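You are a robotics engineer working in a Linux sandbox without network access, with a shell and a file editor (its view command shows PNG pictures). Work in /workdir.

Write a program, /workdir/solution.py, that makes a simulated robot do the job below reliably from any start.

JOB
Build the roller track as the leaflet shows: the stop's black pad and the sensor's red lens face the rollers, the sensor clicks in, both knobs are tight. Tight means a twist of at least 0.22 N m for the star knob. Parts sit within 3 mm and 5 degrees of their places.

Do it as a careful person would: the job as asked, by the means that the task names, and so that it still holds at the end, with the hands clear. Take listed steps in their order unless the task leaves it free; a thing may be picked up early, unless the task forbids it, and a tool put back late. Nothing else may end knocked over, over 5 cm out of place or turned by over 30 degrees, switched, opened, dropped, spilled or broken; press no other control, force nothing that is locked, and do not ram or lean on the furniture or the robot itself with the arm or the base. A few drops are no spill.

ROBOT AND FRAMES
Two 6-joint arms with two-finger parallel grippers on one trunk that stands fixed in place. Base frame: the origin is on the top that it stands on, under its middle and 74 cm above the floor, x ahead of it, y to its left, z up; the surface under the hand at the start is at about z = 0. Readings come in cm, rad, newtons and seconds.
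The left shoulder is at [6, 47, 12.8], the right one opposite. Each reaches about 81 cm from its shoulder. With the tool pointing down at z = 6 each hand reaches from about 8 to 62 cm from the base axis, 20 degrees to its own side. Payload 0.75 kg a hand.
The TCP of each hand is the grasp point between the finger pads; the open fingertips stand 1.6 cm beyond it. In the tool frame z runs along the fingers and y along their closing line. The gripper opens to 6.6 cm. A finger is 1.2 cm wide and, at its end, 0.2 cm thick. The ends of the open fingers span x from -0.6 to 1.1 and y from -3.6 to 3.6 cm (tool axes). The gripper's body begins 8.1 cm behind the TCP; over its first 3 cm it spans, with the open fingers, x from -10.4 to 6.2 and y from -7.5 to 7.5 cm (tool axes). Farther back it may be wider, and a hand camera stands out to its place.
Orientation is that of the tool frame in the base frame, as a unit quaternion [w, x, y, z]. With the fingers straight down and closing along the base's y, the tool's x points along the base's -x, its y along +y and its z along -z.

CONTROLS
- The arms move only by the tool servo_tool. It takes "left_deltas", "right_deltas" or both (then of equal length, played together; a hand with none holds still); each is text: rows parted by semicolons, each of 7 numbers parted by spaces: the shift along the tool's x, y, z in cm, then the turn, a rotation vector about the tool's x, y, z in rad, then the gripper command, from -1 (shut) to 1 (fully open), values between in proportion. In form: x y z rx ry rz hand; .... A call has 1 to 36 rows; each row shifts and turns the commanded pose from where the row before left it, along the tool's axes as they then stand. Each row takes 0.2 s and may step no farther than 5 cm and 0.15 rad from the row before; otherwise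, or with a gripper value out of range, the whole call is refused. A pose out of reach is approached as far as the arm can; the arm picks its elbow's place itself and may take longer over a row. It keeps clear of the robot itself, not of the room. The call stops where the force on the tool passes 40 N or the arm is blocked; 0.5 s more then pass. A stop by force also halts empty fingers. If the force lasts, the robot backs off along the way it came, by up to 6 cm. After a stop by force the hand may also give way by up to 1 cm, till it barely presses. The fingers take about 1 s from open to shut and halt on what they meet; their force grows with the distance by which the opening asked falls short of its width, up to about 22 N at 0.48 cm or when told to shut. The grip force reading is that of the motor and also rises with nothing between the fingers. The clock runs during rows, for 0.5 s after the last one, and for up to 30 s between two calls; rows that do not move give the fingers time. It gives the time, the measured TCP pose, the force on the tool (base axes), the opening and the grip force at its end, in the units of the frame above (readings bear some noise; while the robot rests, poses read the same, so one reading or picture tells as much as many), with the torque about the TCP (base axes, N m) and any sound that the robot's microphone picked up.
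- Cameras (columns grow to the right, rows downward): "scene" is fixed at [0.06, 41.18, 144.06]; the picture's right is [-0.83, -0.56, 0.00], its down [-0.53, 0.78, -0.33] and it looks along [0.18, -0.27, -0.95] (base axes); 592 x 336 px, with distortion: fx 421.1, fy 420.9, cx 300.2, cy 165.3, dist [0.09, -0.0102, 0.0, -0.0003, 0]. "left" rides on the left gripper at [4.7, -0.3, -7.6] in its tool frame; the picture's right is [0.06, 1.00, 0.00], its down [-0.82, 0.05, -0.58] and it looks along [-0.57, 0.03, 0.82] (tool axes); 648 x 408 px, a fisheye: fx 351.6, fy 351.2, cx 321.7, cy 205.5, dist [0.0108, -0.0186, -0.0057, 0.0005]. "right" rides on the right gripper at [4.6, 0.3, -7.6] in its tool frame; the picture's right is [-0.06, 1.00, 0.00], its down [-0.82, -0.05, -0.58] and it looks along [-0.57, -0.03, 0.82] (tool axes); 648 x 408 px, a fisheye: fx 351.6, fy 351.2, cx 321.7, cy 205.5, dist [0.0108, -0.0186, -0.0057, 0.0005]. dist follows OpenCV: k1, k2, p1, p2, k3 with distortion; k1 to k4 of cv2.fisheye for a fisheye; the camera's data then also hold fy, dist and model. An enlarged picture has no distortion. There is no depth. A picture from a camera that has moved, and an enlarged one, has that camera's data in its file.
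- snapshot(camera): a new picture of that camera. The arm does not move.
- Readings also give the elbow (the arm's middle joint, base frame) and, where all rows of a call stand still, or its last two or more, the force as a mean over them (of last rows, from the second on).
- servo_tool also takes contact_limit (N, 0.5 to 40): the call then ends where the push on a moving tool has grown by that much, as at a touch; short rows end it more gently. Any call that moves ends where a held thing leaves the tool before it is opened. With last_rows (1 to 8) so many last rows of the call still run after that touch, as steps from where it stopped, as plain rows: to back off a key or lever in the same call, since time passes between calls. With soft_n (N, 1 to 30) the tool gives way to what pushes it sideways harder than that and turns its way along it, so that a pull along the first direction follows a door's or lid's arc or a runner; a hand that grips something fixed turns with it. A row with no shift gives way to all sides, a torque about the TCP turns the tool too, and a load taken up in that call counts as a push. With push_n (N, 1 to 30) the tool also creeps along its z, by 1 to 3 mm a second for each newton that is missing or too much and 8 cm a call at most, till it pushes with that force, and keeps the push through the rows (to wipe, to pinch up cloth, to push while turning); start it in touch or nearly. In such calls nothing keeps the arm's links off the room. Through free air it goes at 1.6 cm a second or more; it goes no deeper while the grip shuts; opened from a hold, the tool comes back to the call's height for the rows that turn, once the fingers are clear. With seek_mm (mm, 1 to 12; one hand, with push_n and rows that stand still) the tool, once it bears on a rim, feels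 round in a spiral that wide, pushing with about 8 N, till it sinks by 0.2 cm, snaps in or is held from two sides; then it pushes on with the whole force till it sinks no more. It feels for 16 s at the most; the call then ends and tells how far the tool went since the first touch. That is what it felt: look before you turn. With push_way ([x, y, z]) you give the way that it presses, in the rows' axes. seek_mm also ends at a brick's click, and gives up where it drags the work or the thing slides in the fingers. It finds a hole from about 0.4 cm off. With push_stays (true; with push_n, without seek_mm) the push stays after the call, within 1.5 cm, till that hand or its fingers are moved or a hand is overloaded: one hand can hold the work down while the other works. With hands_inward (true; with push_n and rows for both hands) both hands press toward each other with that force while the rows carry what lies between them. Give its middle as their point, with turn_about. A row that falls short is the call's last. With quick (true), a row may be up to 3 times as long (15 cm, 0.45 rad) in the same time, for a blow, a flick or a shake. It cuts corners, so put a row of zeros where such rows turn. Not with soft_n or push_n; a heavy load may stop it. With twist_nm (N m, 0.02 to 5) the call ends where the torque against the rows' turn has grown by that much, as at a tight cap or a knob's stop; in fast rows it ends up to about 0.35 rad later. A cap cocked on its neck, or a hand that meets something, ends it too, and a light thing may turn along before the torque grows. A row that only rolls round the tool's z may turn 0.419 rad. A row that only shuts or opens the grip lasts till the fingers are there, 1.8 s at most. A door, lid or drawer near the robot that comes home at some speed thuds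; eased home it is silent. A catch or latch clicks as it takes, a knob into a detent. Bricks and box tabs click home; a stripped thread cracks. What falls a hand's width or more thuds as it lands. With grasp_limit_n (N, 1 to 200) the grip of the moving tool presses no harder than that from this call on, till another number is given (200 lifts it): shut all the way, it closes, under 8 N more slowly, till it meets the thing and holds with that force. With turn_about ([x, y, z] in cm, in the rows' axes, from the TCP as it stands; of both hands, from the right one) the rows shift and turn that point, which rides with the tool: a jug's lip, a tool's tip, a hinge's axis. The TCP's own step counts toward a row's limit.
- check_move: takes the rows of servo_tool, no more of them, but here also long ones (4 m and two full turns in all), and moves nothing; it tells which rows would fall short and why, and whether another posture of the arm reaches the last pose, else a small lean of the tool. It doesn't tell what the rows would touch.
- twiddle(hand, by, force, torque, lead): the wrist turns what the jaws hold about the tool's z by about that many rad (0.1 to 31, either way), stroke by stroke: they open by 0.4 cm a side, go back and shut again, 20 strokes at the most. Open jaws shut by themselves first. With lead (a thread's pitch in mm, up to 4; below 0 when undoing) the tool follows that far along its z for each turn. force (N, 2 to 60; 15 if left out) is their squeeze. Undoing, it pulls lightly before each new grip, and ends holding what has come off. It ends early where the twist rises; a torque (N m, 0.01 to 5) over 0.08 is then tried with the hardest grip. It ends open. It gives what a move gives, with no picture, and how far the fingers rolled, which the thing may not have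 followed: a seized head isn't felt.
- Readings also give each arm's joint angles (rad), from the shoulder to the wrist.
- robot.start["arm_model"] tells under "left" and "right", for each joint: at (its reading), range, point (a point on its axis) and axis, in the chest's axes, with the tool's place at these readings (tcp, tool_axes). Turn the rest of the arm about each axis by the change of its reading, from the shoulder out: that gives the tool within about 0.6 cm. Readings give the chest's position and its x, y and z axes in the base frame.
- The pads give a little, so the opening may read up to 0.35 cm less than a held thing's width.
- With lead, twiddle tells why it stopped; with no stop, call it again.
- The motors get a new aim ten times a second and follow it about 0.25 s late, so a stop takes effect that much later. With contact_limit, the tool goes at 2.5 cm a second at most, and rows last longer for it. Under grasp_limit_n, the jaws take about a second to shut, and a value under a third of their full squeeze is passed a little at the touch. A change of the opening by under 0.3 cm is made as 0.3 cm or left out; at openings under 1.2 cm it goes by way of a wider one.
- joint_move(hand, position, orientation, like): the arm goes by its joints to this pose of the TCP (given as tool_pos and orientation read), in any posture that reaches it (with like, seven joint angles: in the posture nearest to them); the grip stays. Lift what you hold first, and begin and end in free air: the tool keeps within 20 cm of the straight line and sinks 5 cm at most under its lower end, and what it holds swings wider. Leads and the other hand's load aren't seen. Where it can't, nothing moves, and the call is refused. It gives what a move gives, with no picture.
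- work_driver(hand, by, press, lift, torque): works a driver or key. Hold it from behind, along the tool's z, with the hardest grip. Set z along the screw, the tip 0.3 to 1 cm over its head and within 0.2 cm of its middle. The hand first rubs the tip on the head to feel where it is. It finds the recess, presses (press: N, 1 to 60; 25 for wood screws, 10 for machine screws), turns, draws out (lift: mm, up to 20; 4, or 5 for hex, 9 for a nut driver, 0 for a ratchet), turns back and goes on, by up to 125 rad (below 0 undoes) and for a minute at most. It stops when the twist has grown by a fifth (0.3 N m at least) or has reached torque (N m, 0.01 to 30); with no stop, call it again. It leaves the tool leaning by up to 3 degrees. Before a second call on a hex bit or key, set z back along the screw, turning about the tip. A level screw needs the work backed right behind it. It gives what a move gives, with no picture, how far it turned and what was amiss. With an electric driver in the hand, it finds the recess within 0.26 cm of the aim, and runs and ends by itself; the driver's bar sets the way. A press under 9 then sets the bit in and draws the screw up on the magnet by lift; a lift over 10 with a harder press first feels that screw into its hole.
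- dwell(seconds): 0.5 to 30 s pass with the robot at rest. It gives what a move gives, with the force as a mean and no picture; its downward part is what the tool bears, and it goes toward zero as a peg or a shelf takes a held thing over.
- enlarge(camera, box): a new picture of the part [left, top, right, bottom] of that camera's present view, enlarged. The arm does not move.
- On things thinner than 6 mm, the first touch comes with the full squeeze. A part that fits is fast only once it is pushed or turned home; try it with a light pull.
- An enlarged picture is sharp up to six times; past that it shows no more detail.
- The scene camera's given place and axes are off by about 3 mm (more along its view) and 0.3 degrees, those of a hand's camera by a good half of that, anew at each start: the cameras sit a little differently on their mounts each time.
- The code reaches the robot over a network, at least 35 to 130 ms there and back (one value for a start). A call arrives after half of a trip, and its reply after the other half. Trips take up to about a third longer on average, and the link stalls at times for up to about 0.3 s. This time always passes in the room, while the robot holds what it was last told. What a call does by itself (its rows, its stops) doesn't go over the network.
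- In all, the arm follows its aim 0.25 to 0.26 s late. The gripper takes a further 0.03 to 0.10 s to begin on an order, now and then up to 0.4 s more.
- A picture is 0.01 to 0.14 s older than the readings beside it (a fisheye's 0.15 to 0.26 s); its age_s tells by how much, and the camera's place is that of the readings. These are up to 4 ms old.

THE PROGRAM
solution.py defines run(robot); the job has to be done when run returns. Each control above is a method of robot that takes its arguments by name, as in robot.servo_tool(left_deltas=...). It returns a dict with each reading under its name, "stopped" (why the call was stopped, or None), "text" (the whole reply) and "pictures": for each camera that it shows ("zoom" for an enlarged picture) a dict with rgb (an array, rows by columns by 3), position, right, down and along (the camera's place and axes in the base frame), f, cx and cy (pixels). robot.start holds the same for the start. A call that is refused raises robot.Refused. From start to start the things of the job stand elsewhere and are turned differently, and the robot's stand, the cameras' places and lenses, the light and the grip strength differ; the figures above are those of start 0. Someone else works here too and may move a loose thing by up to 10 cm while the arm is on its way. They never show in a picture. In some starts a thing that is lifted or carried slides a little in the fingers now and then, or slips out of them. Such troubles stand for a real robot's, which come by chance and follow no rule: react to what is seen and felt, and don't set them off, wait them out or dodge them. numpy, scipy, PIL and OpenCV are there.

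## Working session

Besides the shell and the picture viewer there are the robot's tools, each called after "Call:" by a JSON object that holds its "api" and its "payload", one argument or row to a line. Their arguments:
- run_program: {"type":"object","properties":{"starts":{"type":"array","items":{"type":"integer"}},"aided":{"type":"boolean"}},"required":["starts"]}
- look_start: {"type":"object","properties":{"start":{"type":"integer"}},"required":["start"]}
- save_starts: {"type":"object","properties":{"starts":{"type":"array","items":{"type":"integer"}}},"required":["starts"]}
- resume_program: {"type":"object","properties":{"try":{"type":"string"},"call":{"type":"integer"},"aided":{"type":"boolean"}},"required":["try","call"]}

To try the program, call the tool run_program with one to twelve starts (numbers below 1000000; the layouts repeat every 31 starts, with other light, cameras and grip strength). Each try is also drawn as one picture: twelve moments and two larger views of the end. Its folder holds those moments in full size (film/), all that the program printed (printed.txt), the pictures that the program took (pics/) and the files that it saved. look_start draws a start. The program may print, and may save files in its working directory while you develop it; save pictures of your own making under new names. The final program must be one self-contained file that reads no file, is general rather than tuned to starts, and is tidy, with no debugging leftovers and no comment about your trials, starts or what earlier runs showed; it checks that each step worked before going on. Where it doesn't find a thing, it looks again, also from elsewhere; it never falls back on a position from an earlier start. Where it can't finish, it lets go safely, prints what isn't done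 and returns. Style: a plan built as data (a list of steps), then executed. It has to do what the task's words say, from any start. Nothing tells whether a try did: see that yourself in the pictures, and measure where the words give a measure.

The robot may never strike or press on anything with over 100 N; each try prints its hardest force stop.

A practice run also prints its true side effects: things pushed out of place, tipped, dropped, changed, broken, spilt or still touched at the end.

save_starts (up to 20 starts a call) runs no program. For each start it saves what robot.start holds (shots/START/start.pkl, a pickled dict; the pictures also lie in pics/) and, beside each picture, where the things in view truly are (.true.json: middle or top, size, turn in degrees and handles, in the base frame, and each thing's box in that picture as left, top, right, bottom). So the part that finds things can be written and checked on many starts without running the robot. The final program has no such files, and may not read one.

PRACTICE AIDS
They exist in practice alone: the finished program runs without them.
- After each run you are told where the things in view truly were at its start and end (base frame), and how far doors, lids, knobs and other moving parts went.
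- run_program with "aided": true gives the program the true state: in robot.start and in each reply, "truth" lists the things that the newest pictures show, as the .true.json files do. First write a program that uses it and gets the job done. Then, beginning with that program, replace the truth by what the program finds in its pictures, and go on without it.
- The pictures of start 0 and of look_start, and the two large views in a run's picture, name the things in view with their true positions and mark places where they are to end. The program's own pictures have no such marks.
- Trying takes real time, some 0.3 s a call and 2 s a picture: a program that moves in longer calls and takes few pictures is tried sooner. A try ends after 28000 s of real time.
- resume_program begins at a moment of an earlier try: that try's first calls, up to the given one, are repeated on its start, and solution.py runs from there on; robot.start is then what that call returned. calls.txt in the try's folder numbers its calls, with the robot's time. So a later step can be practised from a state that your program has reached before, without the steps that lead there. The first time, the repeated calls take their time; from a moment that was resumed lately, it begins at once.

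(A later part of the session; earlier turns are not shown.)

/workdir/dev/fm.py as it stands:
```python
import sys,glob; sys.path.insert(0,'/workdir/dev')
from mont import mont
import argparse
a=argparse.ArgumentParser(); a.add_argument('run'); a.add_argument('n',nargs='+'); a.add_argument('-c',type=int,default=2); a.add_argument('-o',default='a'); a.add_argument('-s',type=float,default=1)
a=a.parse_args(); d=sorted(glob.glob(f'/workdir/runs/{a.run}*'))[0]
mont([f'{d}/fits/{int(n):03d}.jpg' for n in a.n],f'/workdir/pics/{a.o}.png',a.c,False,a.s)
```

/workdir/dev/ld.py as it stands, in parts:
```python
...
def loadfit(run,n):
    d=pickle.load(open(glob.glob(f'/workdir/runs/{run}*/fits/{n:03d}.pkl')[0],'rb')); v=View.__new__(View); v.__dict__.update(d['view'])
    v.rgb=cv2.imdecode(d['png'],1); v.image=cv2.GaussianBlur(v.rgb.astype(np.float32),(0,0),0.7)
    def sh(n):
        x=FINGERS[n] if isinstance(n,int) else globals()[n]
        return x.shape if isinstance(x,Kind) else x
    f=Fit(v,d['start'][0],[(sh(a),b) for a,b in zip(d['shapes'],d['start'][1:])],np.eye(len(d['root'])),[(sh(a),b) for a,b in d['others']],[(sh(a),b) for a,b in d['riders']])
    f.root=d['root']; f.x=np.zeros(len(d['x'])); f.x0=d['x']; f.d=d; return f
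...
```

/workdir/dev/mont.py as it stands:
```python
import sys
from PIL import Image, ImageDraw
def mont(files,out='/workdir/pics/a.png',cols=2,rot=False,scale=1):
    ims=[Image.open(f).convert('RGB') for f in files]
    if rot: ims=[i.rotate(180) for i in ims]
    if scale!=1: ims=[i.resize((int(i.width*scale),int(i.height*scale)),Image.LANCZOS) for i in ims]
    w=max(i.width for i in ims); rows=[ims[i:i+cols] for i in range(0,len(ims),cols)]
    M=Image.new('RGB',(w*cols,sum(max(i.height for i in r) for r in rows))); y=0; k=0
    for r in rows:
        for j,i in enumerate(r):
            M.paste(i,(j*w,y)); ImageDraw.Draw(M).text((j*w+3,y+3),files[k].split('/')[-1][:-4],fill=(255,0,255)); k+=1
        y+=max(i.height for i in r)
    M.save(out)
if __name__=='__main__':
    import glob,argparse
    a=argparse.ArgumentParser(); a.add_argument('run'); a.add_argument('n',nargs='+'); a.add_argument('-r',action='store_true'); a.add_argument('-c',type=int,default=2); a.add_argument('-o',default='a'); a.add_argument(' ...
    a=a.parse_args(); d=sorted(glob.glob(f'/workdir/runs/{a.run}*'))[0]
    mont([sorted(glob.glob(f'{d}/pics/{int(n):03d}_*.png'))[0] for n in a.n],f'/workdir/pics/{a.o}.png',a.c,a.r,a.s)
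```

```bash
cd /workdir && awk -F'|' '$1>=248 && $1<=308' runs/024_start15/dev.log | cut -c1-250 | grep -v travel; echo; awk -F'|' '$1>=318 && $1<=373' runs/024_start4/dev.log | cut -c1-250 | grep -v travel
```

```text
252|483 fit#73  right  x1.4 end stop m0.90 n187 d0.22/0.5 e[ 0.67 -0.14 -0.2 ] ; frame m0.78 n63 d0.09/0.3 e[ 0.55 -0.08 -0.  ]
253|483 STRAY frame 0.90 -> 0.97, 197.7 -> 208.4
253|483 fit#74  scene z x1.8 end stop m0.96 n107 d0.09/0.8 e[ 0.48 -0.1   0.05] ; frame m0.97 n265 d0.06/0.3 e[ 0.6  -0.11 -0.  ]
254|483 fit#75  left z x3.5 end stop m0.72 n427 d0.27/0.7 e[ 0.53 -0.13  0.03] ; frame m0.68 n463 d0.16/0.2 e[ 0.57 -0.06 -0.  ]
254|483 inhand [0.22 0.24 4.81] [126.65 126.73  -2.3 ] sd [0.03 0.08 0.05 0.14 0.28 0.13]
260|493 settled 0.07
261|495 gate 2.65 [-0.1  -0.02  2.06  0.22  0.48  0.1 ] [0.6 0.5 1.5]
262|497 gate 1.15 [-0.03 -0.03  0.7   0.29  0.21  0.53] [-2.2 -1.1  8.2]
263|499 down [-0.06 -0.03  0.68  0.35  0.62  0.33] [-4.3 -5.9 22.4]
270|509 fit#76  right  x2.3 end stop m0.96 n198 d0.48/1.9 e[ 0.59 -0.23 -0.76] ; frame m0.82 n163 d0.10/0.2 e[ 0.61 -0.08 -0.  ]
270|509 SEATED? end stop [0.19 0.08 0.73] [16.33  0.07  1.85]
271|509 STRAY end stop 0.86 -> 0.98, 220.1 -> 232.5
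271|509 fit#77  scene z x1.3 end stop m0.98 n152 d0.18/3.1 e[ 0.68 -0.28 -0.35] ; frame m0.84 n331 d0.10/0.1 e[ 0.67 -0.12  0.  ]
271|509 SEATED? end stop [0.27 0.21 1.39] [16.24  0.18  2.01]
272|509 fit#78  left z x2.0 end stop m0.87 n323 d0.16/0.6 e[ 0.64 -0.27 -0.2 ] ; frame m0.74 n462 d0.06/0.1 e[ 0.64 -0.11  0.  ]
272|509 SEATED? end stop [0.22 0.2  1.49] [16.22  0.15  2.16]
272|509 SETBACK the end stop does not lie in its place
272|509 ==== STEP end stop in its slot 1
272|509 plan end stop [('right', 27, '0', [22.0, -19.0]), ('right', 27, '0', [22.0, -19.0])]
276|523 sort end stop ['73.4/0.92', '40.5/0.69']
276|523 fit#79  right  x1.6 frame m0.91 n156 d0.14/0.1 e[ 0.63 -0.09  0.  ] ; cradle m0.74 n307 d0.09/0.1 e[ 0.39 -0.19  0.08] ; end stop m0.93 n141 d0.13/0.1 e[ 0.6  -0.21 -0.05]
280|528 fit#80  right  x1.8 frame m0.96 n98 d0.08/0.1 e[ 0.6  -0.09  0.  ] ; cradle m0.68 n239 d0.10/0.1 e[ 0.51 -0.22  0.08] ; end stop m0.92 n188 d0.09/0.1 e[ 0.56 -0.21 -0.05]
280|528 settled 0.01
281|530 settled 0.14
283|532 fit#81  right  x1.2 frame m0.93 n92 d0.04/0.1 e[ 0.59 -0.1   0.01] ; cradle m0.60 n170 d0.02/0.1 e[ 0.5  -0.21  0.08] ; end stop m0.92 n188 d0.02/0.1 e[ 0.55 -0.22 -0.03]
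284|533 GRIP end stop 1.63 [ 0.08  0.06  0.05 -0.11  0.26  0.09]
286|537 plan end stop [('right', 36, '0', [22.0, -19.0]), ('right', 36, '0', [22.0, -19.0])]
289|539 fit#82  right  x0.5 end stop m0.92 n188 d0.06/0.2 e[ 0.52 -0.06 -0.03] ; frame m0.57 n78 d0.02/0.0 e[ 0.58 -0.11  0.01]
290|539 STRAY frame 0.83 -> 0.94, 196.8 -> 210.6
290|539 fit#83  scene z x1.1 end stop m0.98 n110 d0.07/0.5 e[ 0.57 -0.17 -0.1 ] ; frame m0.94 n272 d0.02/0.0 e[ 0.58 -0.08  0.01]
291|539 fit#84  left z x3.4 end stop m0.71 n430 d0.10/0.7 e[ 0.57 -0.19  0.01] ; frame m0.69 n462 d0.06/0.0 e[ 0.57 -0.06  0.01]
291|539 inhand [ 0.16 -0.24  4.81] [-126.6   126.48    1.15] sd [0.03 0.06 0.05 0.12 0.26 0.13]
296|549 settled 0.08
297|551 gate 2.65 [ 0.01  0.    2.09 -0.29 -0.05  0.03] [-0.3  2.2  1.2]
298|553 gate 1.15 [0.1  0.07 0.46 0.09 0.   0.01] [ 1.   0.7 -0.3]
299|554 down [ 0.09 -0.06 -0.07  0.   -0.26 -0.33] [ 1.8 -1.1  6.7]
306|564 fit#85  right  x1.3 end stop m0.94 n154 d0.21/0.7 e[ 0.69 -0.14  0.05] ; frame m0.95 n172 d0.13/0.0 e[ 0.62 -0.09  0.01]
306|564 SEATED? end stop [0.06 0.09 0.14] [16.28 -0.09  1.47]
306|564 ==== STEP sensor clicked in 0
306|564 plan sensor [('right', 37, '0', [48.0, -50.0]), ('right', 37, '0', [41.0, -8.0]), ('right', 31, '7', [41.0, -8.0]), ('right', 31, '5', [36.0, -17.0])]

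318|549 fit#76  right  x0.8 end stop m0.94 n183 d0.15/0.2 e[ 0.06 -0.14  0.1 ] ; frame m0.92 n59 d0.07/0.0 e[0.05 0.05 0.02]
319|549 fit#77  scene z x1.8 end stop m0.82 n91 d0.24/0.5 e[0.03 0.02 0.09] ; frame m0.94 n225 d0.17/0.1 e[0.01 0.02 0.02]
320|549 STRAY end stop 0.61 -> 0.74, 128.0 -> 185.0
320|549 STRAY frame 0.75 -> 0.81, 185.0 -> 214.8
320|549 fit#78  left z x4.7 end stop m0.78 n380 d0.82/1.0 e[ 0.08 -0.04  0.32] ; frame m0.81 n203 d0.10/0.1 e[0.01 0.02 0.02]
320|549 inhand [0.03 0.18 5.46] [122.1  122.18   9.82] sd [0.03 0.1  0.08 0.15 0.2  0.13]
327|559 settled 0.20
328|561 gate 2.65 [ 0.07 -0.03  1.94  0.03  0.09  0.07] [-0.7 -2.   2.7]
329|562 gate 1.15 [ 0.15 -0.23  0.82 -0.14  0.16  0.3 ] [-0.9  0.2  9.5]
330|564 down [ 0.14 -0.28  0.8  -0.59  0.36  0.35] [-2.8 -2.7 18.9]
337|572 fit#79  right  x5.2 end stop m0.90 n171 d1.24/1.4 e[ 0.37 -0.8  -1.22] ; frame m0.93 n139 d0.36/0.2 e[0.32 0.06 0.01]
337|572 SEATED? end stop [0.39 0.08 1.35] [16.16  0.    2.62]
338|572 fit#80  scene z x3.5 end stop m0.91 n169 d0.38/2.7 e[ 0.28 -0.86 -0.04] ; frame m0.90 n227 d0.13/0.2 e[ 0.06 -0.01  0.02]
338|572 SEATED? end stop [0.44 0.42 1.6 ] [16.04 -0.27  2.73]
339|572 STRAY end stop 0.79 -> 0.86, 237.4 -> 285.6
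339|572 fit#81  left z x1.6 end stop m0.86 n391 d0.36/2.2 e[ 0.22 -0.47  0.07] ; frame m0.82 n256 d0.10/0.0 e[ 0.06 -0.04  0.02]
339|572 SEATED? end stop [0.38 0.46 1.33] [16.43 -0.36  2.56]
339|572 SETBACK the end stop does not lie in its place
339|572 ==== STEP end stop in its slot 1
339|572 plan end stop [('right', 26, '0', [13.0, -9.0]), ('right', 26, '0', [14.0, -10.0])]
342|577 sort end stop ['70.0/0.91', '35.3/0.66']
342|577 fit#82  right  x2.3 frame m0.94 n147 d0.02/0.0 e[ 0.1  -0.01  0.02] ; end stop m0.90 n144 d0.35/0.5 e[-0.04 -0.47 -0.1 ]
346|582 fit#83  right  x1.6 frame m0.95 n89 d0.09/0.0 e[ 0.09 -0.03  0.02] ; end stop m0.95 n185 d0.08/0.1 e[ 0.05 -0.19  0.03]
346|582 settled 0.18
347|583 settled 0.06
349|584 fit#84  right  x0.8 frame m0.95 n90 d0.03/0.0 e[ 0.08 -0.05  0.03] ; end stop m0.96 n185 d0.02/0.0 e[ 0.04 -0.19  0.05]
350|586 GRIP end stop 1.66 [ 0.01 -0.05  0.06  0.02 -0.14 -0.15]
352|589 plan end stop [('right', 36, '0', [13.0, -9.0]), ('right', 36, '0', [14.0, -10.0])]
355|591 fit#85  right  x2.1 end stop m0.94 n185 d0.58/0.2 e[ 0.11 -0.24  0.61] ; frame m0.94 n58 d0.03/0.1 e[ 0.08 -0.06  0.03]
356|591 fit#86  scene z x2.2 end stop m0.77 n120 d0.16/0.9 e[ 0.12 -0.16  0.03] ; frame m0.94 n228 d0.09/0.1 e[ 0.06 -0.04  0.03]
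357|591 fit#87  left z x4.7 end stop m0.73 n380 d0.12/1.2 e[ 0.14 -0.14  0.04] ; frame m0.77 n237 d0.11/0.0 e[ 0.05 -0.04  0.03]
357|591 inhand [0.28 0.17 5.43] [127.06 127.36  -0.66] sd [0.02 0.06 0.05 0.12 0.2  0.13]
363|601 settled 0.06
364|602 gate 2.65 [-0.    0.08  2.04 -0.32  0.3  -0.08] [0.4 0.3 1.3]
365|604 gate 1.15 [-0.02  0.03  0.53 -0.34  0.31 -0.06] [0.6 0.5 1. ]
366|606 down [-0.03 -0.02 -0.04 -0.37  0.31  0.07] [0.  0.2 9.5]
373|614 fit#88  right  x1.2 end stop m0.93 n146 d0.16/0.3 e[ 0.13 -0.24  0.09] ; frame m0.94 n160 d0.08/0.1 e[ 0.09 -0.12  0.02]
373|614 SEATED? end stop [0.04 0.06 0.18] [16.29  0.06  1.57]
373|614 ==== STEP sensor clicked in 0
373|614 plan sensor [('right', 35, '1', [67.0, -35.0]), ('right', 35, '1', [43.0, -19.0]), ('right', 33, '5', [43.0, -19.0]), ('right', 33, '9', [21.0, -22.0])]
```

```bash
cd /workdir && python3 dev/fm.py 024_start15 75 76 77 78 -c 2 -o a && python3 dev/fm.py 024_start4 78 79 80 81 -c 2 -o b; python3 - <<'E'
exec(open('/workdir/dev/ld.py').read())
for run,ns in (('024_start15',(75,76,78)),('024_start4',(78,79,81)),('024_start5',())):
    for n in ns:
        f=loadfit(run,n); tr=f.d['truth']; tr=tr['things'] if isinstance(tr,dict) else tr
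        print(run,n,[(x['name'],x['centre'],x['yaw'],x.get('tilt')) for x in tr if x['name'] in('end stop','track frame')])
E
```

```text
024_start15 75 [('track frame', [23.4, -5.2, 3.2], -91.0, 0), ('end stop', [21.4, -18.8, 8.8], -91.0, 1)]
024_start15 76 [('track frame', [23.4, -5.2, 3.2], -91.0, 0), ('end stop', [21.6, -18.9, 4.7], -90.0, 5)]
024_start15 78 [('track frame', [23.4, -5.2, 3.2], -91.0, 0), ('end stop', [21.6, -18.9, 4.7], -90.0, 5)]
024_start4 78 [('track frame', [27.4, -6.7, 3.2], -162.0, 0), ('end stop', [13.5, -9.7, 8.1], -162.0, 1)]
024_start4 79 [('track frame', [27.4, -6.7, 3.2], -162.0, 0), ('end stop', [13.7, -8.8, 5.2], -161.0, 1)]
024_start4 81 [('track frame', [27.4, -6.7, 3.2], -162.0, 0), ('end stop', [13.7, -8.8, 5.2], -161.0, 1)]
```

View /workdir/pics/a.png

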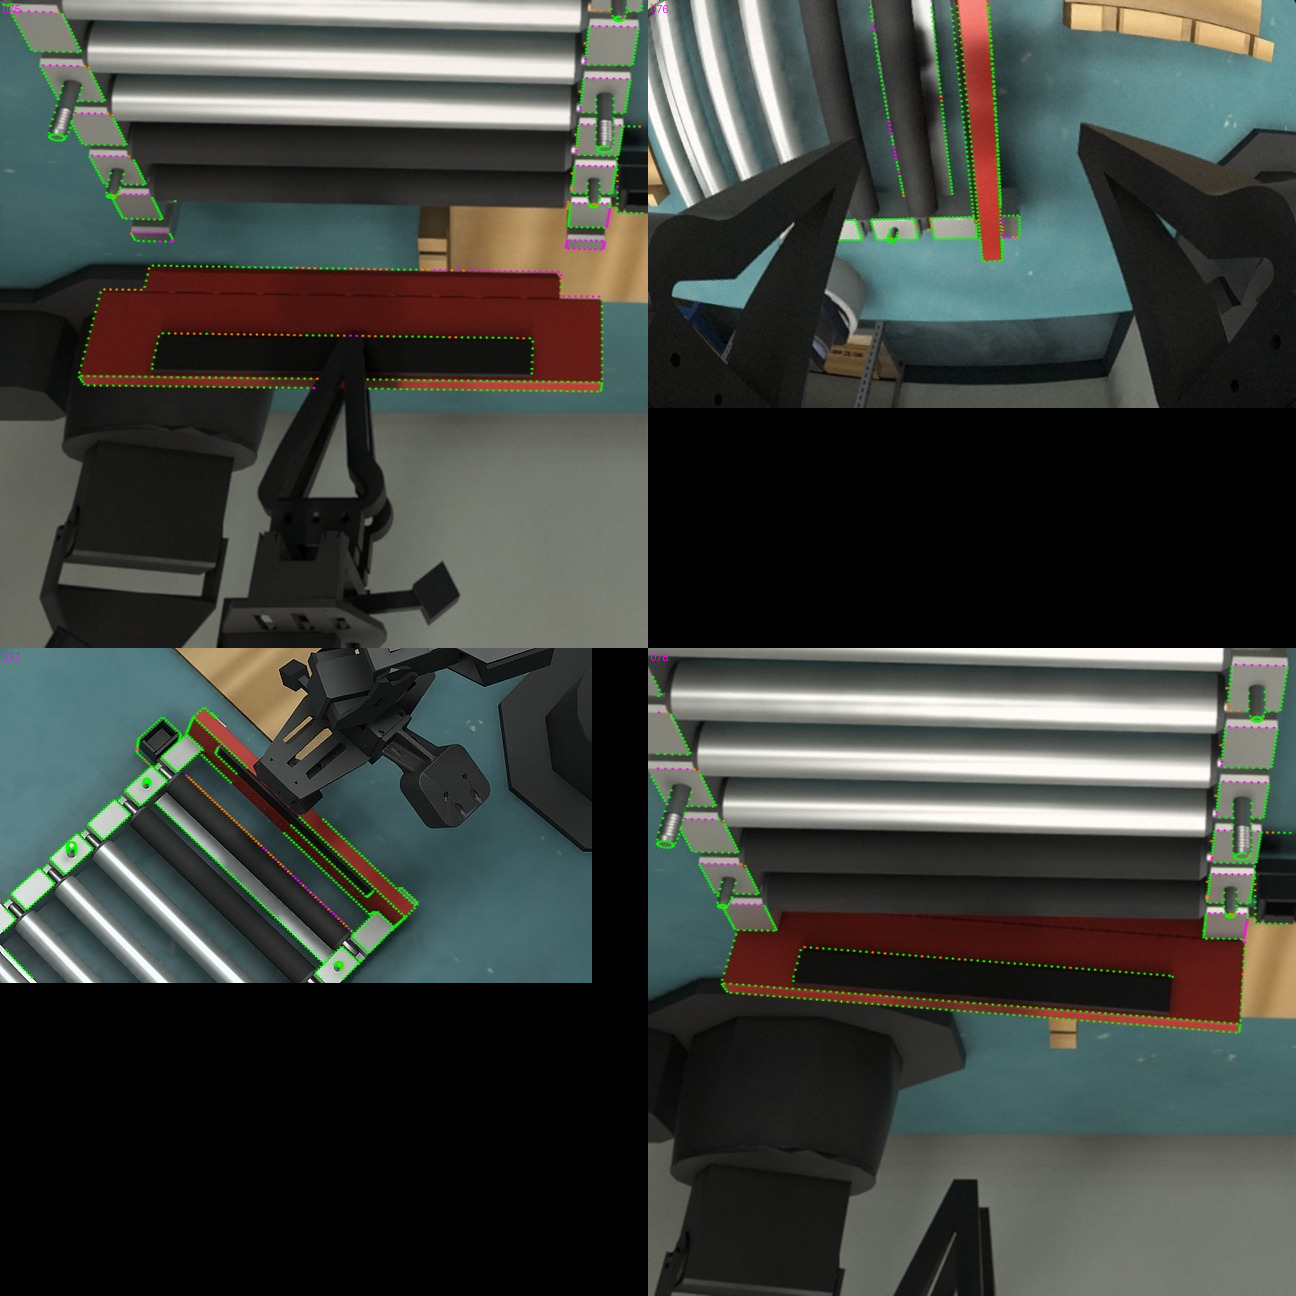

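View /workdir/pics/b.png

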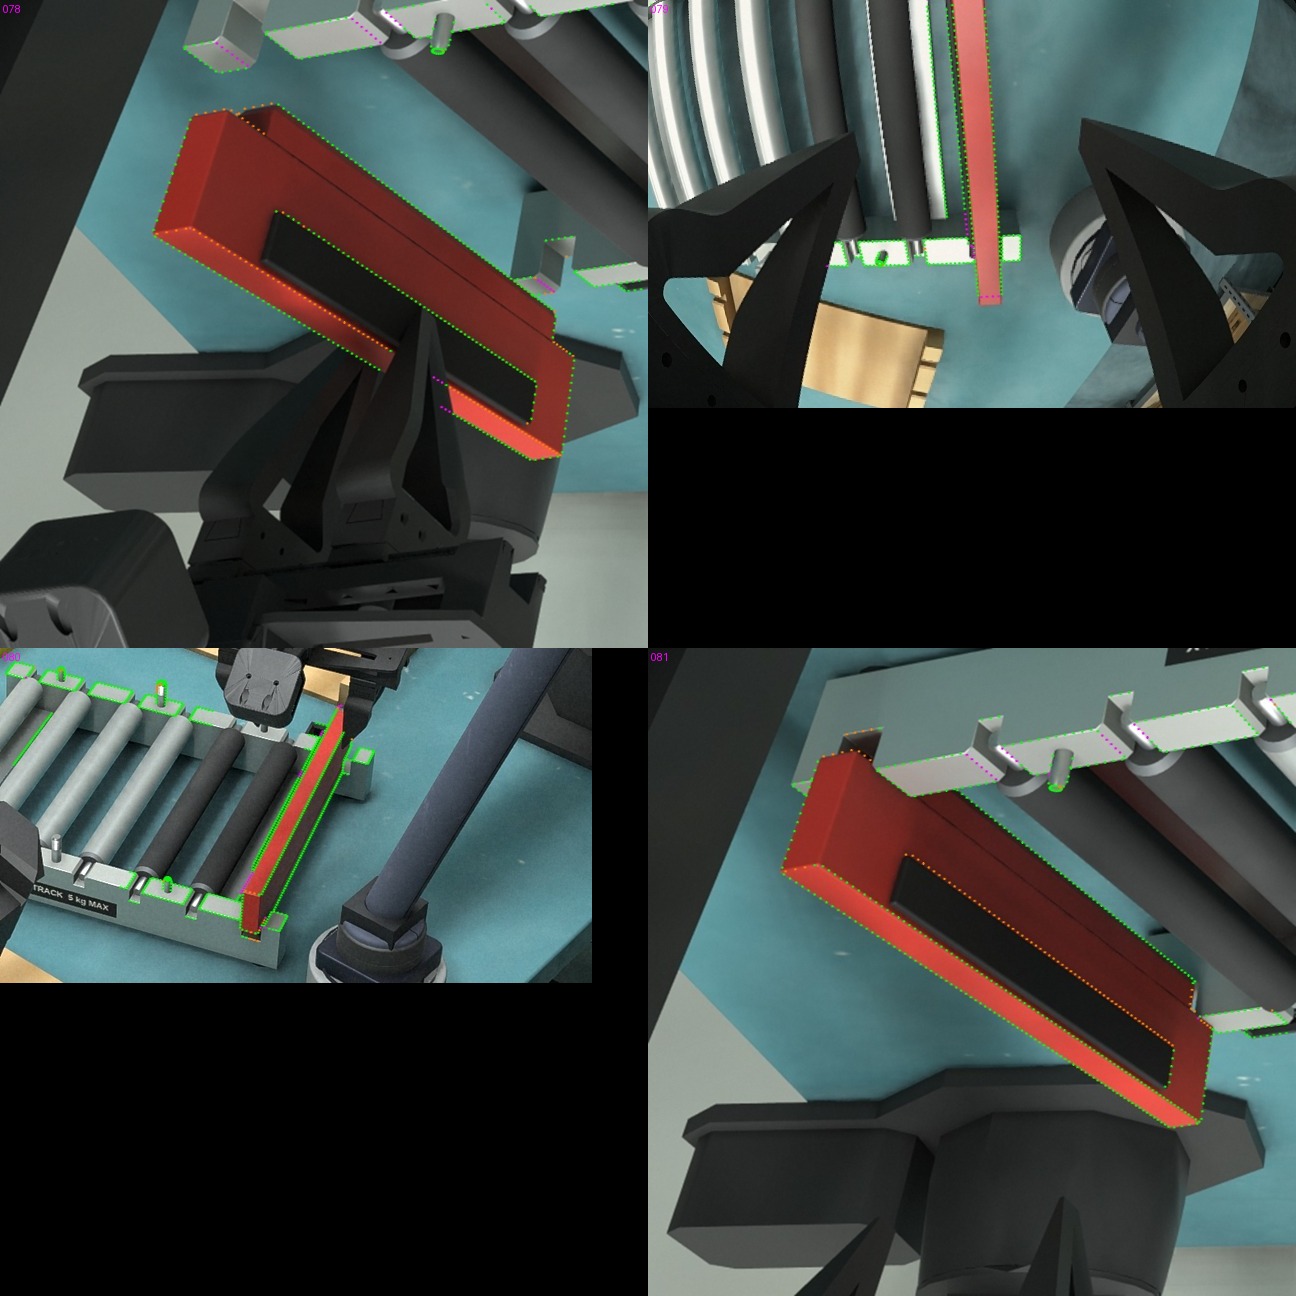

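```bash
cd /workdir && awk -F'|' '$1>=300 && $1<=333' runs/024_start1/dev.log | cut -c1-330 | grep -v travel | head -40; echo; awk -F'|' '$1>=270 && $1<=287' runs/024_start3/dev.log | cut -c1-250 | grep -v travel | head -50
```

```text
304|540 sort sensor ['34.3/0.95', '23.0/0.79']
304|540 fit#82  left  x0.4 sensor m0.95 n63 d0.16/0.1 e[ 0.4 -0.1  0. ]
308|545 fit#83  left  x0.8 sensor m0.93 n88 d0.06/0.1 e[ 0.28 -0.18  0.  ]
308|545 settled 0.17
309|547 settled 0.13
311|548 fit#84  left  x1.0 sensor m0.93 n108 d0.05/0.1 e[ 0.26 -0.15  0.  ]
312|550 GRIP sensor 2.09 [-0.03 -0.06  0.09 -0.18  0.   -0.2 ]
314|553 plan sensor [('left', 40, '0', [16.0, -27.0]), ('left', 40, '9', [39.0, 16.0])]
318|568 fit#85  left  x1.8 sensor m0.92 n107 d0.20/0.4 e[ 0.22  0.07 -0.31] ; frame m0.77 n237 d0.21/0.2 e[ 0.24 -0.14 -0.02]
319|568 fit#86  scene z x1.3 sensor m0.87 n51 d0.06/0.2 e[ 0.25 -0.03 -0.1 ] ; frame m0.90 n186 d0.05/0.0 e[ 0.2  -0.05 -0.02]
320|568 STRAY sensor 0.81 -> 0.96, 121.5 -> 132.4
320|568 fit#87  right z x1.8 sensor m0.96 n91 d0.74/2.9 e[ 0.27 -0.01 -0.07] ; frame m0.84 n188 d0.15/0.2 e[ 0.22 -0.06 -0.02]
320|568 inhand [-2.32 -0.01  2.8 ] [-96.89  97.13 -45.8 ] sd [0.02 0.24 0.1  0.73 0.22 0.37]
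321|573 settled 0.07
322|574 gate 1.2 [ 0.17 -0.09  0.97 -0.35 -0.37  0.15] [-3.4  2.2  8.4]
322|574 CAUGHT
323|591   >> servo_tool {'push_n': 8, 'push_way': [-0.7778, 0.005, 0.6285], 'seek_mm': 3} None the left tool went since the first touch: [-0.14, 0.34, -0.06]
323|591 sought [-0.02  0.18  0.91 -0.88 -0.27 -1.05] [-2.6  1.   8. ]
323|591 down [-0.02  0.18  0.91 -0.88 -0.27 -1.05] [-2.6  1.   8. ]
331|601 fit#88  left  x2.2 sensor m0.26 n47 d0.39/1.4 e[-1.16 -6.17  2.68] ; frame m0.81 n314 d0.05/0.1 e[ 0.22  0.04 -0.02]
332|601 fit#89  scene z x2.5 sensor m0.20 n39 d0.35/2.1 e[-1.16 -6.13  2.67] ; frame m0.91 n202 d0.04/0.0 e[ 0.22  0.06 -0.02]
333|601 STRAY sensor 0.12 -> 0.74, 76.4 -> 108.5
333|601 fit#90  right z x2.7 sensor m0.74 n33 d2.85/5.5 e[-1.15 -6.15  2.67] ; frame m0.86 n221 d0.03/0.1 e[ 0.22  0.06 -0.02]
333|601 SEATED? sensor [0.46 0.24 2.96] [13.28 13.92 -0.61]
333|601 SETBACK the sensor does not lie in its place
333|601 ==== STEP sensor clicked in 1
333|601 SEATED? sensor [0.46 0.24 2.96] [13.28 13.92 -0.61]
333|601 SETBACK no way is seen to bring the sensor to its place
333|601 ==== STEP sensor clicked in 2
333|601 SEATED? sensor [0.46 0.24 2.96] [13.28 13.92 -0.61]
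333|601 SETBACK no way is seen to bring the sensor to its place
333|601 ==== STEP sensor clicked in 3
333|601 SEATED? sensor [0.46 0.24 2.96] [13.28 13.92 -0.61]
333|601 SETBACK no way is seen to bring the sensor to its place
333|601 ==== STEP sensor clicked in 4
333|601 SEATED? sensor [0.46 0.24 2.96] [13.28 13.92 -0.61]
333|601 SETBACK no way is seen to bring the sensor to its place
333|601 ==== STEP sensor clicked in 5
333|601 SEATED? sensor [0.46 0.24 2.96] [13.28 13.92 -0.61]
333|601 SETBACK no way is seen to bring the sensor to its place

270|458 fit#74  right  x0.8 end stop m0.95 n158 d0.12/0.8 e[0.57 0.05 0.05] ; frame m0.95 n176 d0.00/0.1 e[ 0.68  0.01 -0.  ]
270|458 SEATED? end stop [0.06 0.05 0.2 ] [16.29 -0.05  1.53]
270|458 ==== STEP sensor clicked in 0
270|458 plan sensor [('right', 37, '2', [55.0, -31.0]), ('right', 37, '0', [10.0, -22.0]), ('right', 33, '6', [10.0, -22.0]), ('right', 33, '6', [12.0, -18.0]), ('right', 25, '0', [12.0, -18.0]), ('right', 25, '0', [46.0, -10.0])]
274|474 sort sensor ['33.9/0.92', '23.6/0.76']
274|474 fit#75  right  x0.2 sensor m0.92 n65 d0.07/0.1 e[ 0.49 -0.19 -0.  ]
278|479 fit#76  right  x0.0 sensor m0.00 n110 d0.00/0.0 e[ 5.74 -2.93 -0.  ]
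278|479 SETBACK the sensor is not where it was
278|479 ==== STEP sensor clicked in 1
283|491 sweep right sensor 0.61 [ 50.19 -28.45   0.68]
284|491 sort sensor ['135.1/0.88', '122.4/0.84']
284|491 fit#77  right z x0.5 sensor m0.88 n279 d0.34/2.3 e[0.34 0.07 0.  ]
287|498 sort sensor ['29.9/0.92', '22.5/0.80']
287|498 fit#78  right  x1.6 sensor m0.92 n60 d0.17/0.1 e[ 0.52  0.11 -0.29]
287|498 SETBACK no way is seen to bring the sensor to its place
287|498 ==== STEP sensor clicked in 2
287|498 SETBACK no way is seen to bring the sensor to its place
287|498 ==== STEP sensor clicked in 3
287|498 SETBACK no way is seen to bring the sensor to its place
287|498 ==== STEP sensor clicked in 4
287|498 SETBACK no way is seen to bring the sensor to its place
287|498 ==== STEP sensor clicked in 5
287|498 SETBACK no way is seen to bring the sensor to its place
287|498 ==== STEP sensor clicked in 6
287|498 SETBACK no way is seen to bring the sensor to its place
287|498 ==== STEP sensor clicked in 7
287|498 SETBACK no way is seen to bring the sensor to its place
287|498 ==== STEP hands clear 0
```

```bash
cd /workdir && awk -F'|' '$1>=555 && $1<=582' runs/024_start15/dev.log | cut -c1-520 | head -40; echo; awk -F'|' '$1>=618' runs/024_start15/dev.log | cut -c1-420 | head -12
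```

```text
555|1008 fit#127  left  x0.9 star knob m0.81 n49 d0.08/0.2 e[ 0.6  -0.16 -0.03] ; frame m0.71 n245 d0.10/0.1 e[ 0.54 -0.09 -0.05]
555|1008 SEATED? star knob [0.01 0.01 0.  ] [ 0.01 11.38  5.67]
555|1008 ==== STEP star knob 2 tight 0
555|1008 plan star knob [('left', 1, '6', [21.0, 41.0]), ('left', 1, '0', [11.0, -3.0])]
555|1008 travel left [19.25 41.85 16.45] routes [0.5] 2.50 2.50
559|1021 sort star knob ['19.7/0.97', '16.2/0.95', '15.7/0.93']
559|1021 fit#128  left  x0.8 cradle m0.75 n342 d0.07/0.1 e[ 0.66 -0.17  0.02] ; star knob m0.97 n35 d0.10/0.3 e[ 0.87 -0.1  -0.05]
560|1023 travel left [20.62 40.96  5.48] routes [-1.07 -1.4  -1.56 -0.4  -0.33 -1.56  0.15] 2.50 0.32
562|1033   >> servo_tool {} None left hand out of reach, approached as far as the arm can: row 10 (row 10: the arm would meet the robot's body; short by 0.9 cm and 0.0 rad)
562|1033 SETBACK the left arm was stopped: out of reach
562|1033 ==== STEP star knob 2 tight 1
565|1039 plan star knob [('left', 1, '6', [21.0, 41.0]), ('left', 1, '0', [11.0, -3.0])]
567|1042 travel left [21.67 40.89 16.51] routes [-1.76 -1.89 -1.68  0.08] 1.16 2.50
570|1050 sort star knob ['19.1/0.97', '15.4/0.94', '15.3/0.93']
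570|1050 fit#129  left  x0.8 cradle m0.76 n317 d0.10/0.1 e[ 0.69 -0.15  0.01] ; star knob m0.97 n34 d0.07/0.0 e[ 0.82 -0.04 -0.05]
571|1053 travel left [20.59 40.96  5.48] routes [0.15] 2.50 0.28
572|1058   >> servo_tool {} None left hand out of reach, approached as far as the arm can: row 24 (row 24: the arm would meet the robot's body; short by 0.3 cm and 0.07 rad)
572|1058 SETBACK the left arm was stopped: out of reach
572|1058 ==== STEP star knob 2 tight 2
572|1058 plan star knob [('left', 1, '6', [21.0, 41.0]), ('left', 1, '0', [11.0, -3.0])]
574|1060 travel left [21.63 40.89 16.51] routes [-0.88 -1.01 -1.15 -0.58 -0.51 -1.15  0.15] 1.29 2.50
578|1072 sort star knob ['19.0/0.96', '15.3/0.93', '15.2/0.93']
578|1072 fit#130  left  x0.6 cradle m0.77 n328 d0.04/0.1 e[ 0.62 -0.17  0.01] ; star knob m0.96 n34 d0.04/0.1 e[ 0.79 -0.04 -0.05]
579|1074 travel left [20.58 40.94  5.48] routes [0.15] 2.50 0.29
580|1079   >> servo_tool {} None left hand out of reach, approached as far as the arm can: row 24 (row 24: the arm would meet the robot's body; short by 0.3 cm and 0.07 rad)
580|1079 SETBACK the left arm was stopped: out of reach
580|1079 ==== STEP star knob 2 tight 3
580|1079 plan star knob [('left', 1, '6', [21.0, 41.0]), ('left', 1, '0', [11.0, -3.0])]
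582|1082 travel left [21.62 40.87 16.5 ] routes [-0.76 -0.99 -1.2  -0.66 -0.61 -1.2   0.15] 1.20 2.50

618|1177 sort star knob ['19.1/0.96', '15.6/0.94', '15.3/0.94']
618|1177 fit#135  left  x0.5 cradle m0.74 n323 d0.08/0.0 e[ 0.62 -0.16  0.  ] ; star knob m0.97 n34 d0.06/0.4 e[ 0.78 -0.03 -0.06]
619|1179 travel left [20.63 40.99  5.47] routes [0.15] 2.50 0.31
620|1185   >> servo_tool {} None left hand out of reach, approached as far as the arm can: row 24 (row 24: the arm would meet the robot's body; short by 0.3 cm and 0.052 rad)
620|1185 SETBACK the left arm was stopped: out of reach
620|1185 ==== STEP hands clear 0
620|1185 SETBACK joint_move was refused: it found no way there; nothing moved
620|1185 ==== STEP hands clear 1
620|1185 travel left [33. 45. 22.] routes [0.15] 1.38 2.50
621|1188 left off [ 0.06  0.08 -0.22  0.52 -2.   -5.96] sd [0.05 0.06 0.11 0.05 0.09 0.14] sag [ 0.24 -0.11 -0.63 -0.05  0.05  0.12] fr [0.22 0.41 0.35 0.1  0.06 0.42]
621|1188 right off [-0.35 -0.32  0.21  0.08 -1.4   1.31] sd [0.05 0.06 0.09 0.04 0.07 0.13] sag [-0.04 -0.92 -0.58 -0.07 -0.14 -0.04] fr [0.29 0.64 0.67 0.28 0.18 0.23]
621|1188    frame [24.03 -5.31  3.21] -92 e[ 0.61 -0.11 -0.05]
```

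```bash
cd /workdir && awk -F'|' '$1>=456 && $1<=600' runs/024_start0/dev.log | cut -c1-230 | grep -v travel | head -100
```

```text
457|768 plan star knob [('left', 84, '0', [34.0, 47.0]), ('left', 84, '0', [38.0, 8.0])]
460|775 fit#111  left  x0.2 star knob m0.72 n89 d0.04/0.2 e[-0.32  0.16 -0.05] ; frame m0.26 n20 d0.00/0.0 e[-0.28  0.2   0.  ]
461|775 STRAY frame 0.52 -> 0.79, 8.6 -> 12.9
461|775 fit#112  scene z x2.6 star knob m0.00 n0 d0.03/0.0 e[-0.33  0.14 -0.01] ; frame m0.79 n42 d3.10/0.0 e[-0.28  0.2   0.  ]
462|775 fit#113  right z x1.2 star knob m0.79 n67 d0.09/0.6 e[-0.34  0.24 -0.01] ; frame m0.05 n67 d0.06/0.2 e[-0.44  3.27  0.  ]
462|775 inhand [0.01 0.02 2.54] [ 89.98 155.65  -0.57] sd [0.03 0.03 0.05 0.52 0.45 0.51]
462|775 plan star knob [('left', 84, '0', [38.0, 8.0]), ('left', 84, '0', [38.0, 11.0])]
465|781 fit#114  left  x1.4 star knob m0.74 n89 d0.01/0.1 e[-0.34  0.15 -0.06] ; frame m0.87 n24 d0.29/0.4 e[-0.44  3.27  0.  ]
466|781 fit#115  scene z x1.9 star knob m0.00 n0 d0.22/0.1 e[-0.32  0.17 -0.05] ; frame m0.50 n81 d0.23/0.1 e[-0.66  3.19  0.  ]
467|781 fit#116  right z x2.4 star knob m0.79 n64 d0.05/0.2 e[-0.28  0.19  0.05] ; frame m0.37 n70 d0.09/0.3 e[-0.62  3.21  0.  ]
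467|781 inhand [-0.    0.02  2.54] [ 89.91 155.52  -0.56] sd [0.03 0.03 0.05 0.47 0.39 0.42]
470|788 settled 0.04
471|789 touch [ 0.02 -0.02  0.66 -0.01  0.27  0.37] [-0.3 -1.4  1.9]
472|796 turned [  0.07   0.02   0.18   0.91   0.19 120.58] [ 0.5 -2.7  0.2]
473|797 pulled [ 0.4 -0.5 -2.3] rise 0.13
476|806 plan star knob [('left', 84, '0', [38.0, 11.0]), ('left', 84, '0', [38.0, 11.0])]
479|808 fit#117  left  x0.2 star knob m0.74 n89 d0.01/0.1 e[-0.32  0.16 -0.01] ; frame m0.95 n20 d0.01/0.0 e[-0.62  3.21  0.  ]
480|808 fit#118  scene z x1.3 star knob m0.00 n0 d0.14/0.1 e[-0.32  0.15 -0.01] ; frame m0.52 n79 d0.15/0.2 e[-0.61  3.21  0.  ]
481|808 fit#119  right z x1.5 star knob m0.79 n64 d0.10/0.1 e[-0.29  0.26 -0.01] ; frame m0.12 n73 d0.09/0.2 e[-0.59  3.24  0.  ]
481|808 inhand [0.   0.02 2.54] [ 89.97 155.54  -0.67] sd [0.02 0.03 0.05 0.46 0.35 0.37]
483|813 settled 0.06
484|815 touch [-0.07 -0.03  0.41 -0.03 -0.09 -0.01] [ 1.1 -0.5  1.6]
485|821 turned [  0.02  -0.     0.03   0.88   0.21 120.37] [-0.8 -0.2  1.6]
486|823 pulled [-1.3 -0.1 -3.7] rise 0.16
489|832 plan star knob [('left', 84, '0', [38.0, 11.0]), ('left', 84, '0', [38.0, 11.0])]
492|834 fit#120  left  x0.3 star knob m0.73 n89 d0.01/0.2 e[-0.33  0.23  0.06] ; frame m0.91 n20 d0.02/0.1 e[-0.61  3.24  0.  ]
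493|834 fit#121  scene z x1.1 star knob m0.00 n0 d0.11/0.0 e[-0.34  0.23 -0.04] ; frame m0.50 n76 d0.14/0.1 e[-0.6   3.24  0.  ]
494|834 fit#122  right z x0.9 star knob m0.79 n64 d0.03/0.1 e[-0.34  0.23 -0.04] ; frame m0.15 n75 d0.03/0.2 e[-0.6   3.24  0.  ]
494|834 inhand [0.02 0.02 2.54] [ 90.1  155.71  -0.88] sd [0.02 0.03 0.05 0.45 0.33 0.34]
501|845 settled 0.06
502|846 touch [ 0.18 -0.09  0.16  0.07 -0.12  0.29] [-2.5  2.5  0.9]
503|852 turned [  0.22  -0.19   0.     0.21   0.79 120.47] [-3.2  3.5  0. ]
504|854 pulled [ 3.1 -2.8 -1.4] rise 0.43
507|864 plan star knob [('left', 84, '0', [38.0, 11.0]), ('left', 84, '0', [38.0, 11.0])]
510|866 fit#123  left  x0.3 star knob m0.75 n89 d0.01/0.1 e[-0.4   0.21 -0.01] ; frame m0.98 n19 d0.03/0.1 e[-0.6   3.24  0.  ]
511|866 fit#124  scene z x1.1 star knob m0.00 n0 d0.12/0.0 e[-0.39  0.21 -0.02] ; frame m0.50 n78 d0.13/0.1 e[-0.61  3.24  0.  ]
512|866 fit#125  right z x1.2 star knob m0.79 n64 d0.08/0.2 e[-0.36  0.22 -0.02] ; frame m0.18 n65 d0.04/0.1 e[-0.59  3.25  0.  ]
512|866 inhand [0.02 0.02 2.54] [ 90.09 155.72  -0.88] sd [0.02 0.03 0.05 0.45 0.32 0.31]
513|870 settled 0.05
514|872 touch [ 0.02 -0.08  0.35  0.02  0.14 -0.04] [ 0.7 -0.1  2.1]
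515|878 turned [  0.02   0.06  -0.01   0.53   0.98 119.97] [ 1.  -1.1  2.1]
516|880 pulled [-1.   0.8 -3.8] rise 0.29
519|889 plan star knob [('left', 84, '0', [38.0, 11.0]), ('left', 84, '0', [38.0, 11.0])]
522|892 fit#126  left  x0.4 star knob m0.73 n89 d0.02/0.2 e[-0.3   0.16 -0.01] ; frame m0.92 n21 d0.03/0.1 e[-0.57  3.25  0.  ]
523|892 fit#127  scene z x0.9 star knob m0.00 n0 d0.10/0.0 e[-0.29  0.15 -0.  ] ; frame m0.49 n80 d0.10/0.1 e[-0.59  3.25  0.  ]
524|892 fit#128  right z x1.3 star knob m0.78 n64 d0.07/0.2 e[-0.29  0.25 -0.  ] ; frame m0.16 n71 d0.01/0.2 e[-0.59  3.25  0.  ]
524|892 inhand [0.03 0.02 2.53] [ 90.12 155.77  -0.95] sd [0.02 0.03 0.05 0.46 0.32 0.29]
526|897 settled 0.06
527|898 touch [-0.07 -0.03  0.35 -0.26 -0.04 -0.04] [-0.5 -0.3  1.3]
528|905 turned [  0.05  -0.12   0.03   0.43   0.88 120.3 ] [ 0.6 -2.1  1.6]
529|906 pulled [ 1.8 -1.2 -2.6] rise 0.44
532|916 SETBACK the knob does not take to its thread
532|916 ==== STEP star knob 1 tight 1
533|917 plan star knob [('left', 84, '0', [38.0, 11.0]), ('left', 84, '0', [38.0, 11.0])]
536|920 fit#129  left  x0.4 star knob m0.73 n89 d0.01/0.1 e[-0.34  0.14 -0.  ] ; frame m0.97 n21 d0.04/0.1 e[-0.58  3.25  0.  ]
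537|920 fit#130  scene z x1.0 star knob m0.00 n0 d0.11/0.0 e[-0.33  0.14 -0.01] ; frame m0.51 n78 d0.12/0.1 e[-0.61  3.24  0.  ]
538|920 fit#131  right z x1.4 star knob m0.79 n64 d0.05/0.1 e[-0.3   0.15 -0.01] ; frame m0.24 n71 d0.07/0.2 e[-0.58  3.27  0.  ]
538|920 inhand [0.03 0.02 2.54] [ -90.11 -155.73    1.06] sd [0.02 0.03 0.05 0.43 0.3  0.28]
545|930 settled 0.05
546|932 touch [-0.02 -0.03  0.34 -0.08  0.    0.02] [ 0.  -1.3  1.5]
547|938 turned [  0.12  -0.08   0.02   0.12   1.   120.42] [-1.1  1.3  1.7]
548|939 pulled [ 0.5 -0.6 -2.9] rise 0.26
551|949 plan star knob [('left', 84, '0', [38.0, 11.0]), ('left', 84, '0', [38.0, 11.0])]
554|951 fit#132  left  x0.3 star knob m0.73 n89 d0.01/0.1 e[-0.29  0.23 -0.05] ; frame m0.93 n21 d0.01/0.1 e[-0.59  3.26  0.  ]
555|951 fit#133  scene z x0.8 star knob m0.00 n0 d0.09/0.0 e[-0.29  0.22 -0.04] ; frame m0.50 n77 d0.10/0.1 e[-0.59  3.27  0.  ]
556|951 fit#134  right z x1.3 star knob m0.79 n64 d0.08/0.2 e[-0.29  0.22 -0.04] ; frame m0.16 n70 d0.01/0.2 e[-0.59  3.27  0.  ]
556|951 inhand [0.04 0.02 2.53] [ -90.12 -155.77    1.03] sd [0.02 0.03 0.05 0.44 0.3  0.26]
559|958 settled 0.04
560|959 touch [ 0.12 -0.01  0.36 -0.11 -0.06 -0.05] [ 0.1 -1.3  2.1]
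561|966 turned [  0.19  -0.25   0.02   0.05   1.03 120.54] [-1.2  1.8  2. ]
562|967 pulled [ 0.   0.5 -2.9] rise 0.38
565|977 plan star knob [('left', 84, '0', [38.0, 11.0]), ('left', 84, '0', [38.0, 11.0])]
568|979 fit#135  left  x0.3 star knob m0.72 n89 d0.01/0.1 e[-0.3   0.17  0.01] ; frame m0.93 n21 d0.03/0.1 e[-0.57  3.27  0.  ]
569|979 fit#136  scene z x0.9 star knob m0.00 n0 d0.10/0.0 e[-0.3   0.26  0.01] ; frame m0.49 n78 d0.11/0.1 e[-0.59  3.26  0.  ]
570|979 fit#137  right z x1.2 star knob m0.78 n64 d0.06/0.2 e[-0.3   0.26 -0.09] ; frame m0.16 n70 d0.01/0.2 e[-0.59  3.26  0.  ]
570|979 inhand [0.04 0.02 2.53] [ 90.13 155.77  -0.96] sd [0.02 0.03 0.05 0.44 0.3  0.25]
574|987 settled 0.05
575|988 touch [ 0.08 -0.14  0.26 -0.2   0.13  0.  ] [0.7 0.1 2. ]
576|995 turned [  0.13  -0.18   0.03   0.3    1.1  120.2 ] [-1.8  2.4  1. ]
577|996 pulled [ 1.2 -2.1 -2.5] rise 0.37
580|1005 plan star knob [('left', 84, '0', [38.0, 11.0]), ('left', 84, '0', [38.0, 11.0])]
583|1008 fit#138  left  x0.2 star knob m0.74 n89 d0.01/0.2 e[-0.32  0.17 -0.01] ; frame m0.94 n21 d0.02/0.0 e[-0.58  3.27  0.  ]
584|1008 fit#139  scene z x0.9 star knob m0.00 n0 d0.11/0.0 e[-0.31  0.17 -0.02] ; frame m0.50 n78 d0.11/0.1 e[-0.59  3.26  0.  ]
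585|1008 fit#140  right z x1.4 star knob m0.79 n64 d0.06/0.1 e[-0.31  0.27 -0.02] ; frame m0.15 n72 d0.02/0.2 e[-0.59  3.26  0.  ]
585|1008 inhand [0.05 0.02 2.53] [ -90.12 -155.75    1.02] sd [0.02 0.03 0.05 0.44 0.29 0.25]
586|1012 settled 0.05
587|1014 touch [ 0.05  0.02  0.28 -0.16 -0.1  -0.09] [ 1.4 -0.5  1.5]
588|1020 turned [  0.02  -0.     0.03   0.26   1.41 120.02] [-1.1  2.   1.8]
589|1021 pulled [ 1.1 -1.2 -2.4] rise 0.48
592|1031 plan star knob [('left', 84, '0', [38.0, 11.0]), ('left', 84, '0', [38.0, 11.0])]
595|1033 fit#141  left  x0.5 star knob m0.74 n89 d0.01/0.4 e[-0.39  0.17  0.07] ; frame m0.98 n21 d0.05/0.0 e[-0.58  3.27  0.  ]
596|1033 fit#142  scene z x1.0 star knob m0.00 n0 d0.12/0.0 e[-0.37  0.17 -0.03] ; frame m0.50 n78 d0.12/0.1 e[-0.61  3.26  0.  ]
597|1033 STRAY frame 0.17 -> 0.63, 7.5 -> 32.0
597|1033 fit#143  right z x2.8 star knob m0.79 n64 d0.06/0.3 e[-0.37  0.17 -0.03] ; frame m0.63 n49 d3.26/0.4 e[-0.61  3.26  0.  ]
597|1033 inhand [0.05 0.02 2.53] [ -90.09 -155.71    1.05] sd [0.02 0.03 0.05 0.44 0.29 0.24]
597|1033 plan star knob [('left', 84, '0', [38.0, 11.0]), ('left', 84, '0', [38.0, 7.0])]
600|1039 fit#144  left  x1.0 star knob m0.73 n89 d0.01/0.2 e[-0.25  0.26  0.04] ; frame m0.95 n6 d0.11/0.1 e[-0.31  0.01 -0.01]
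```

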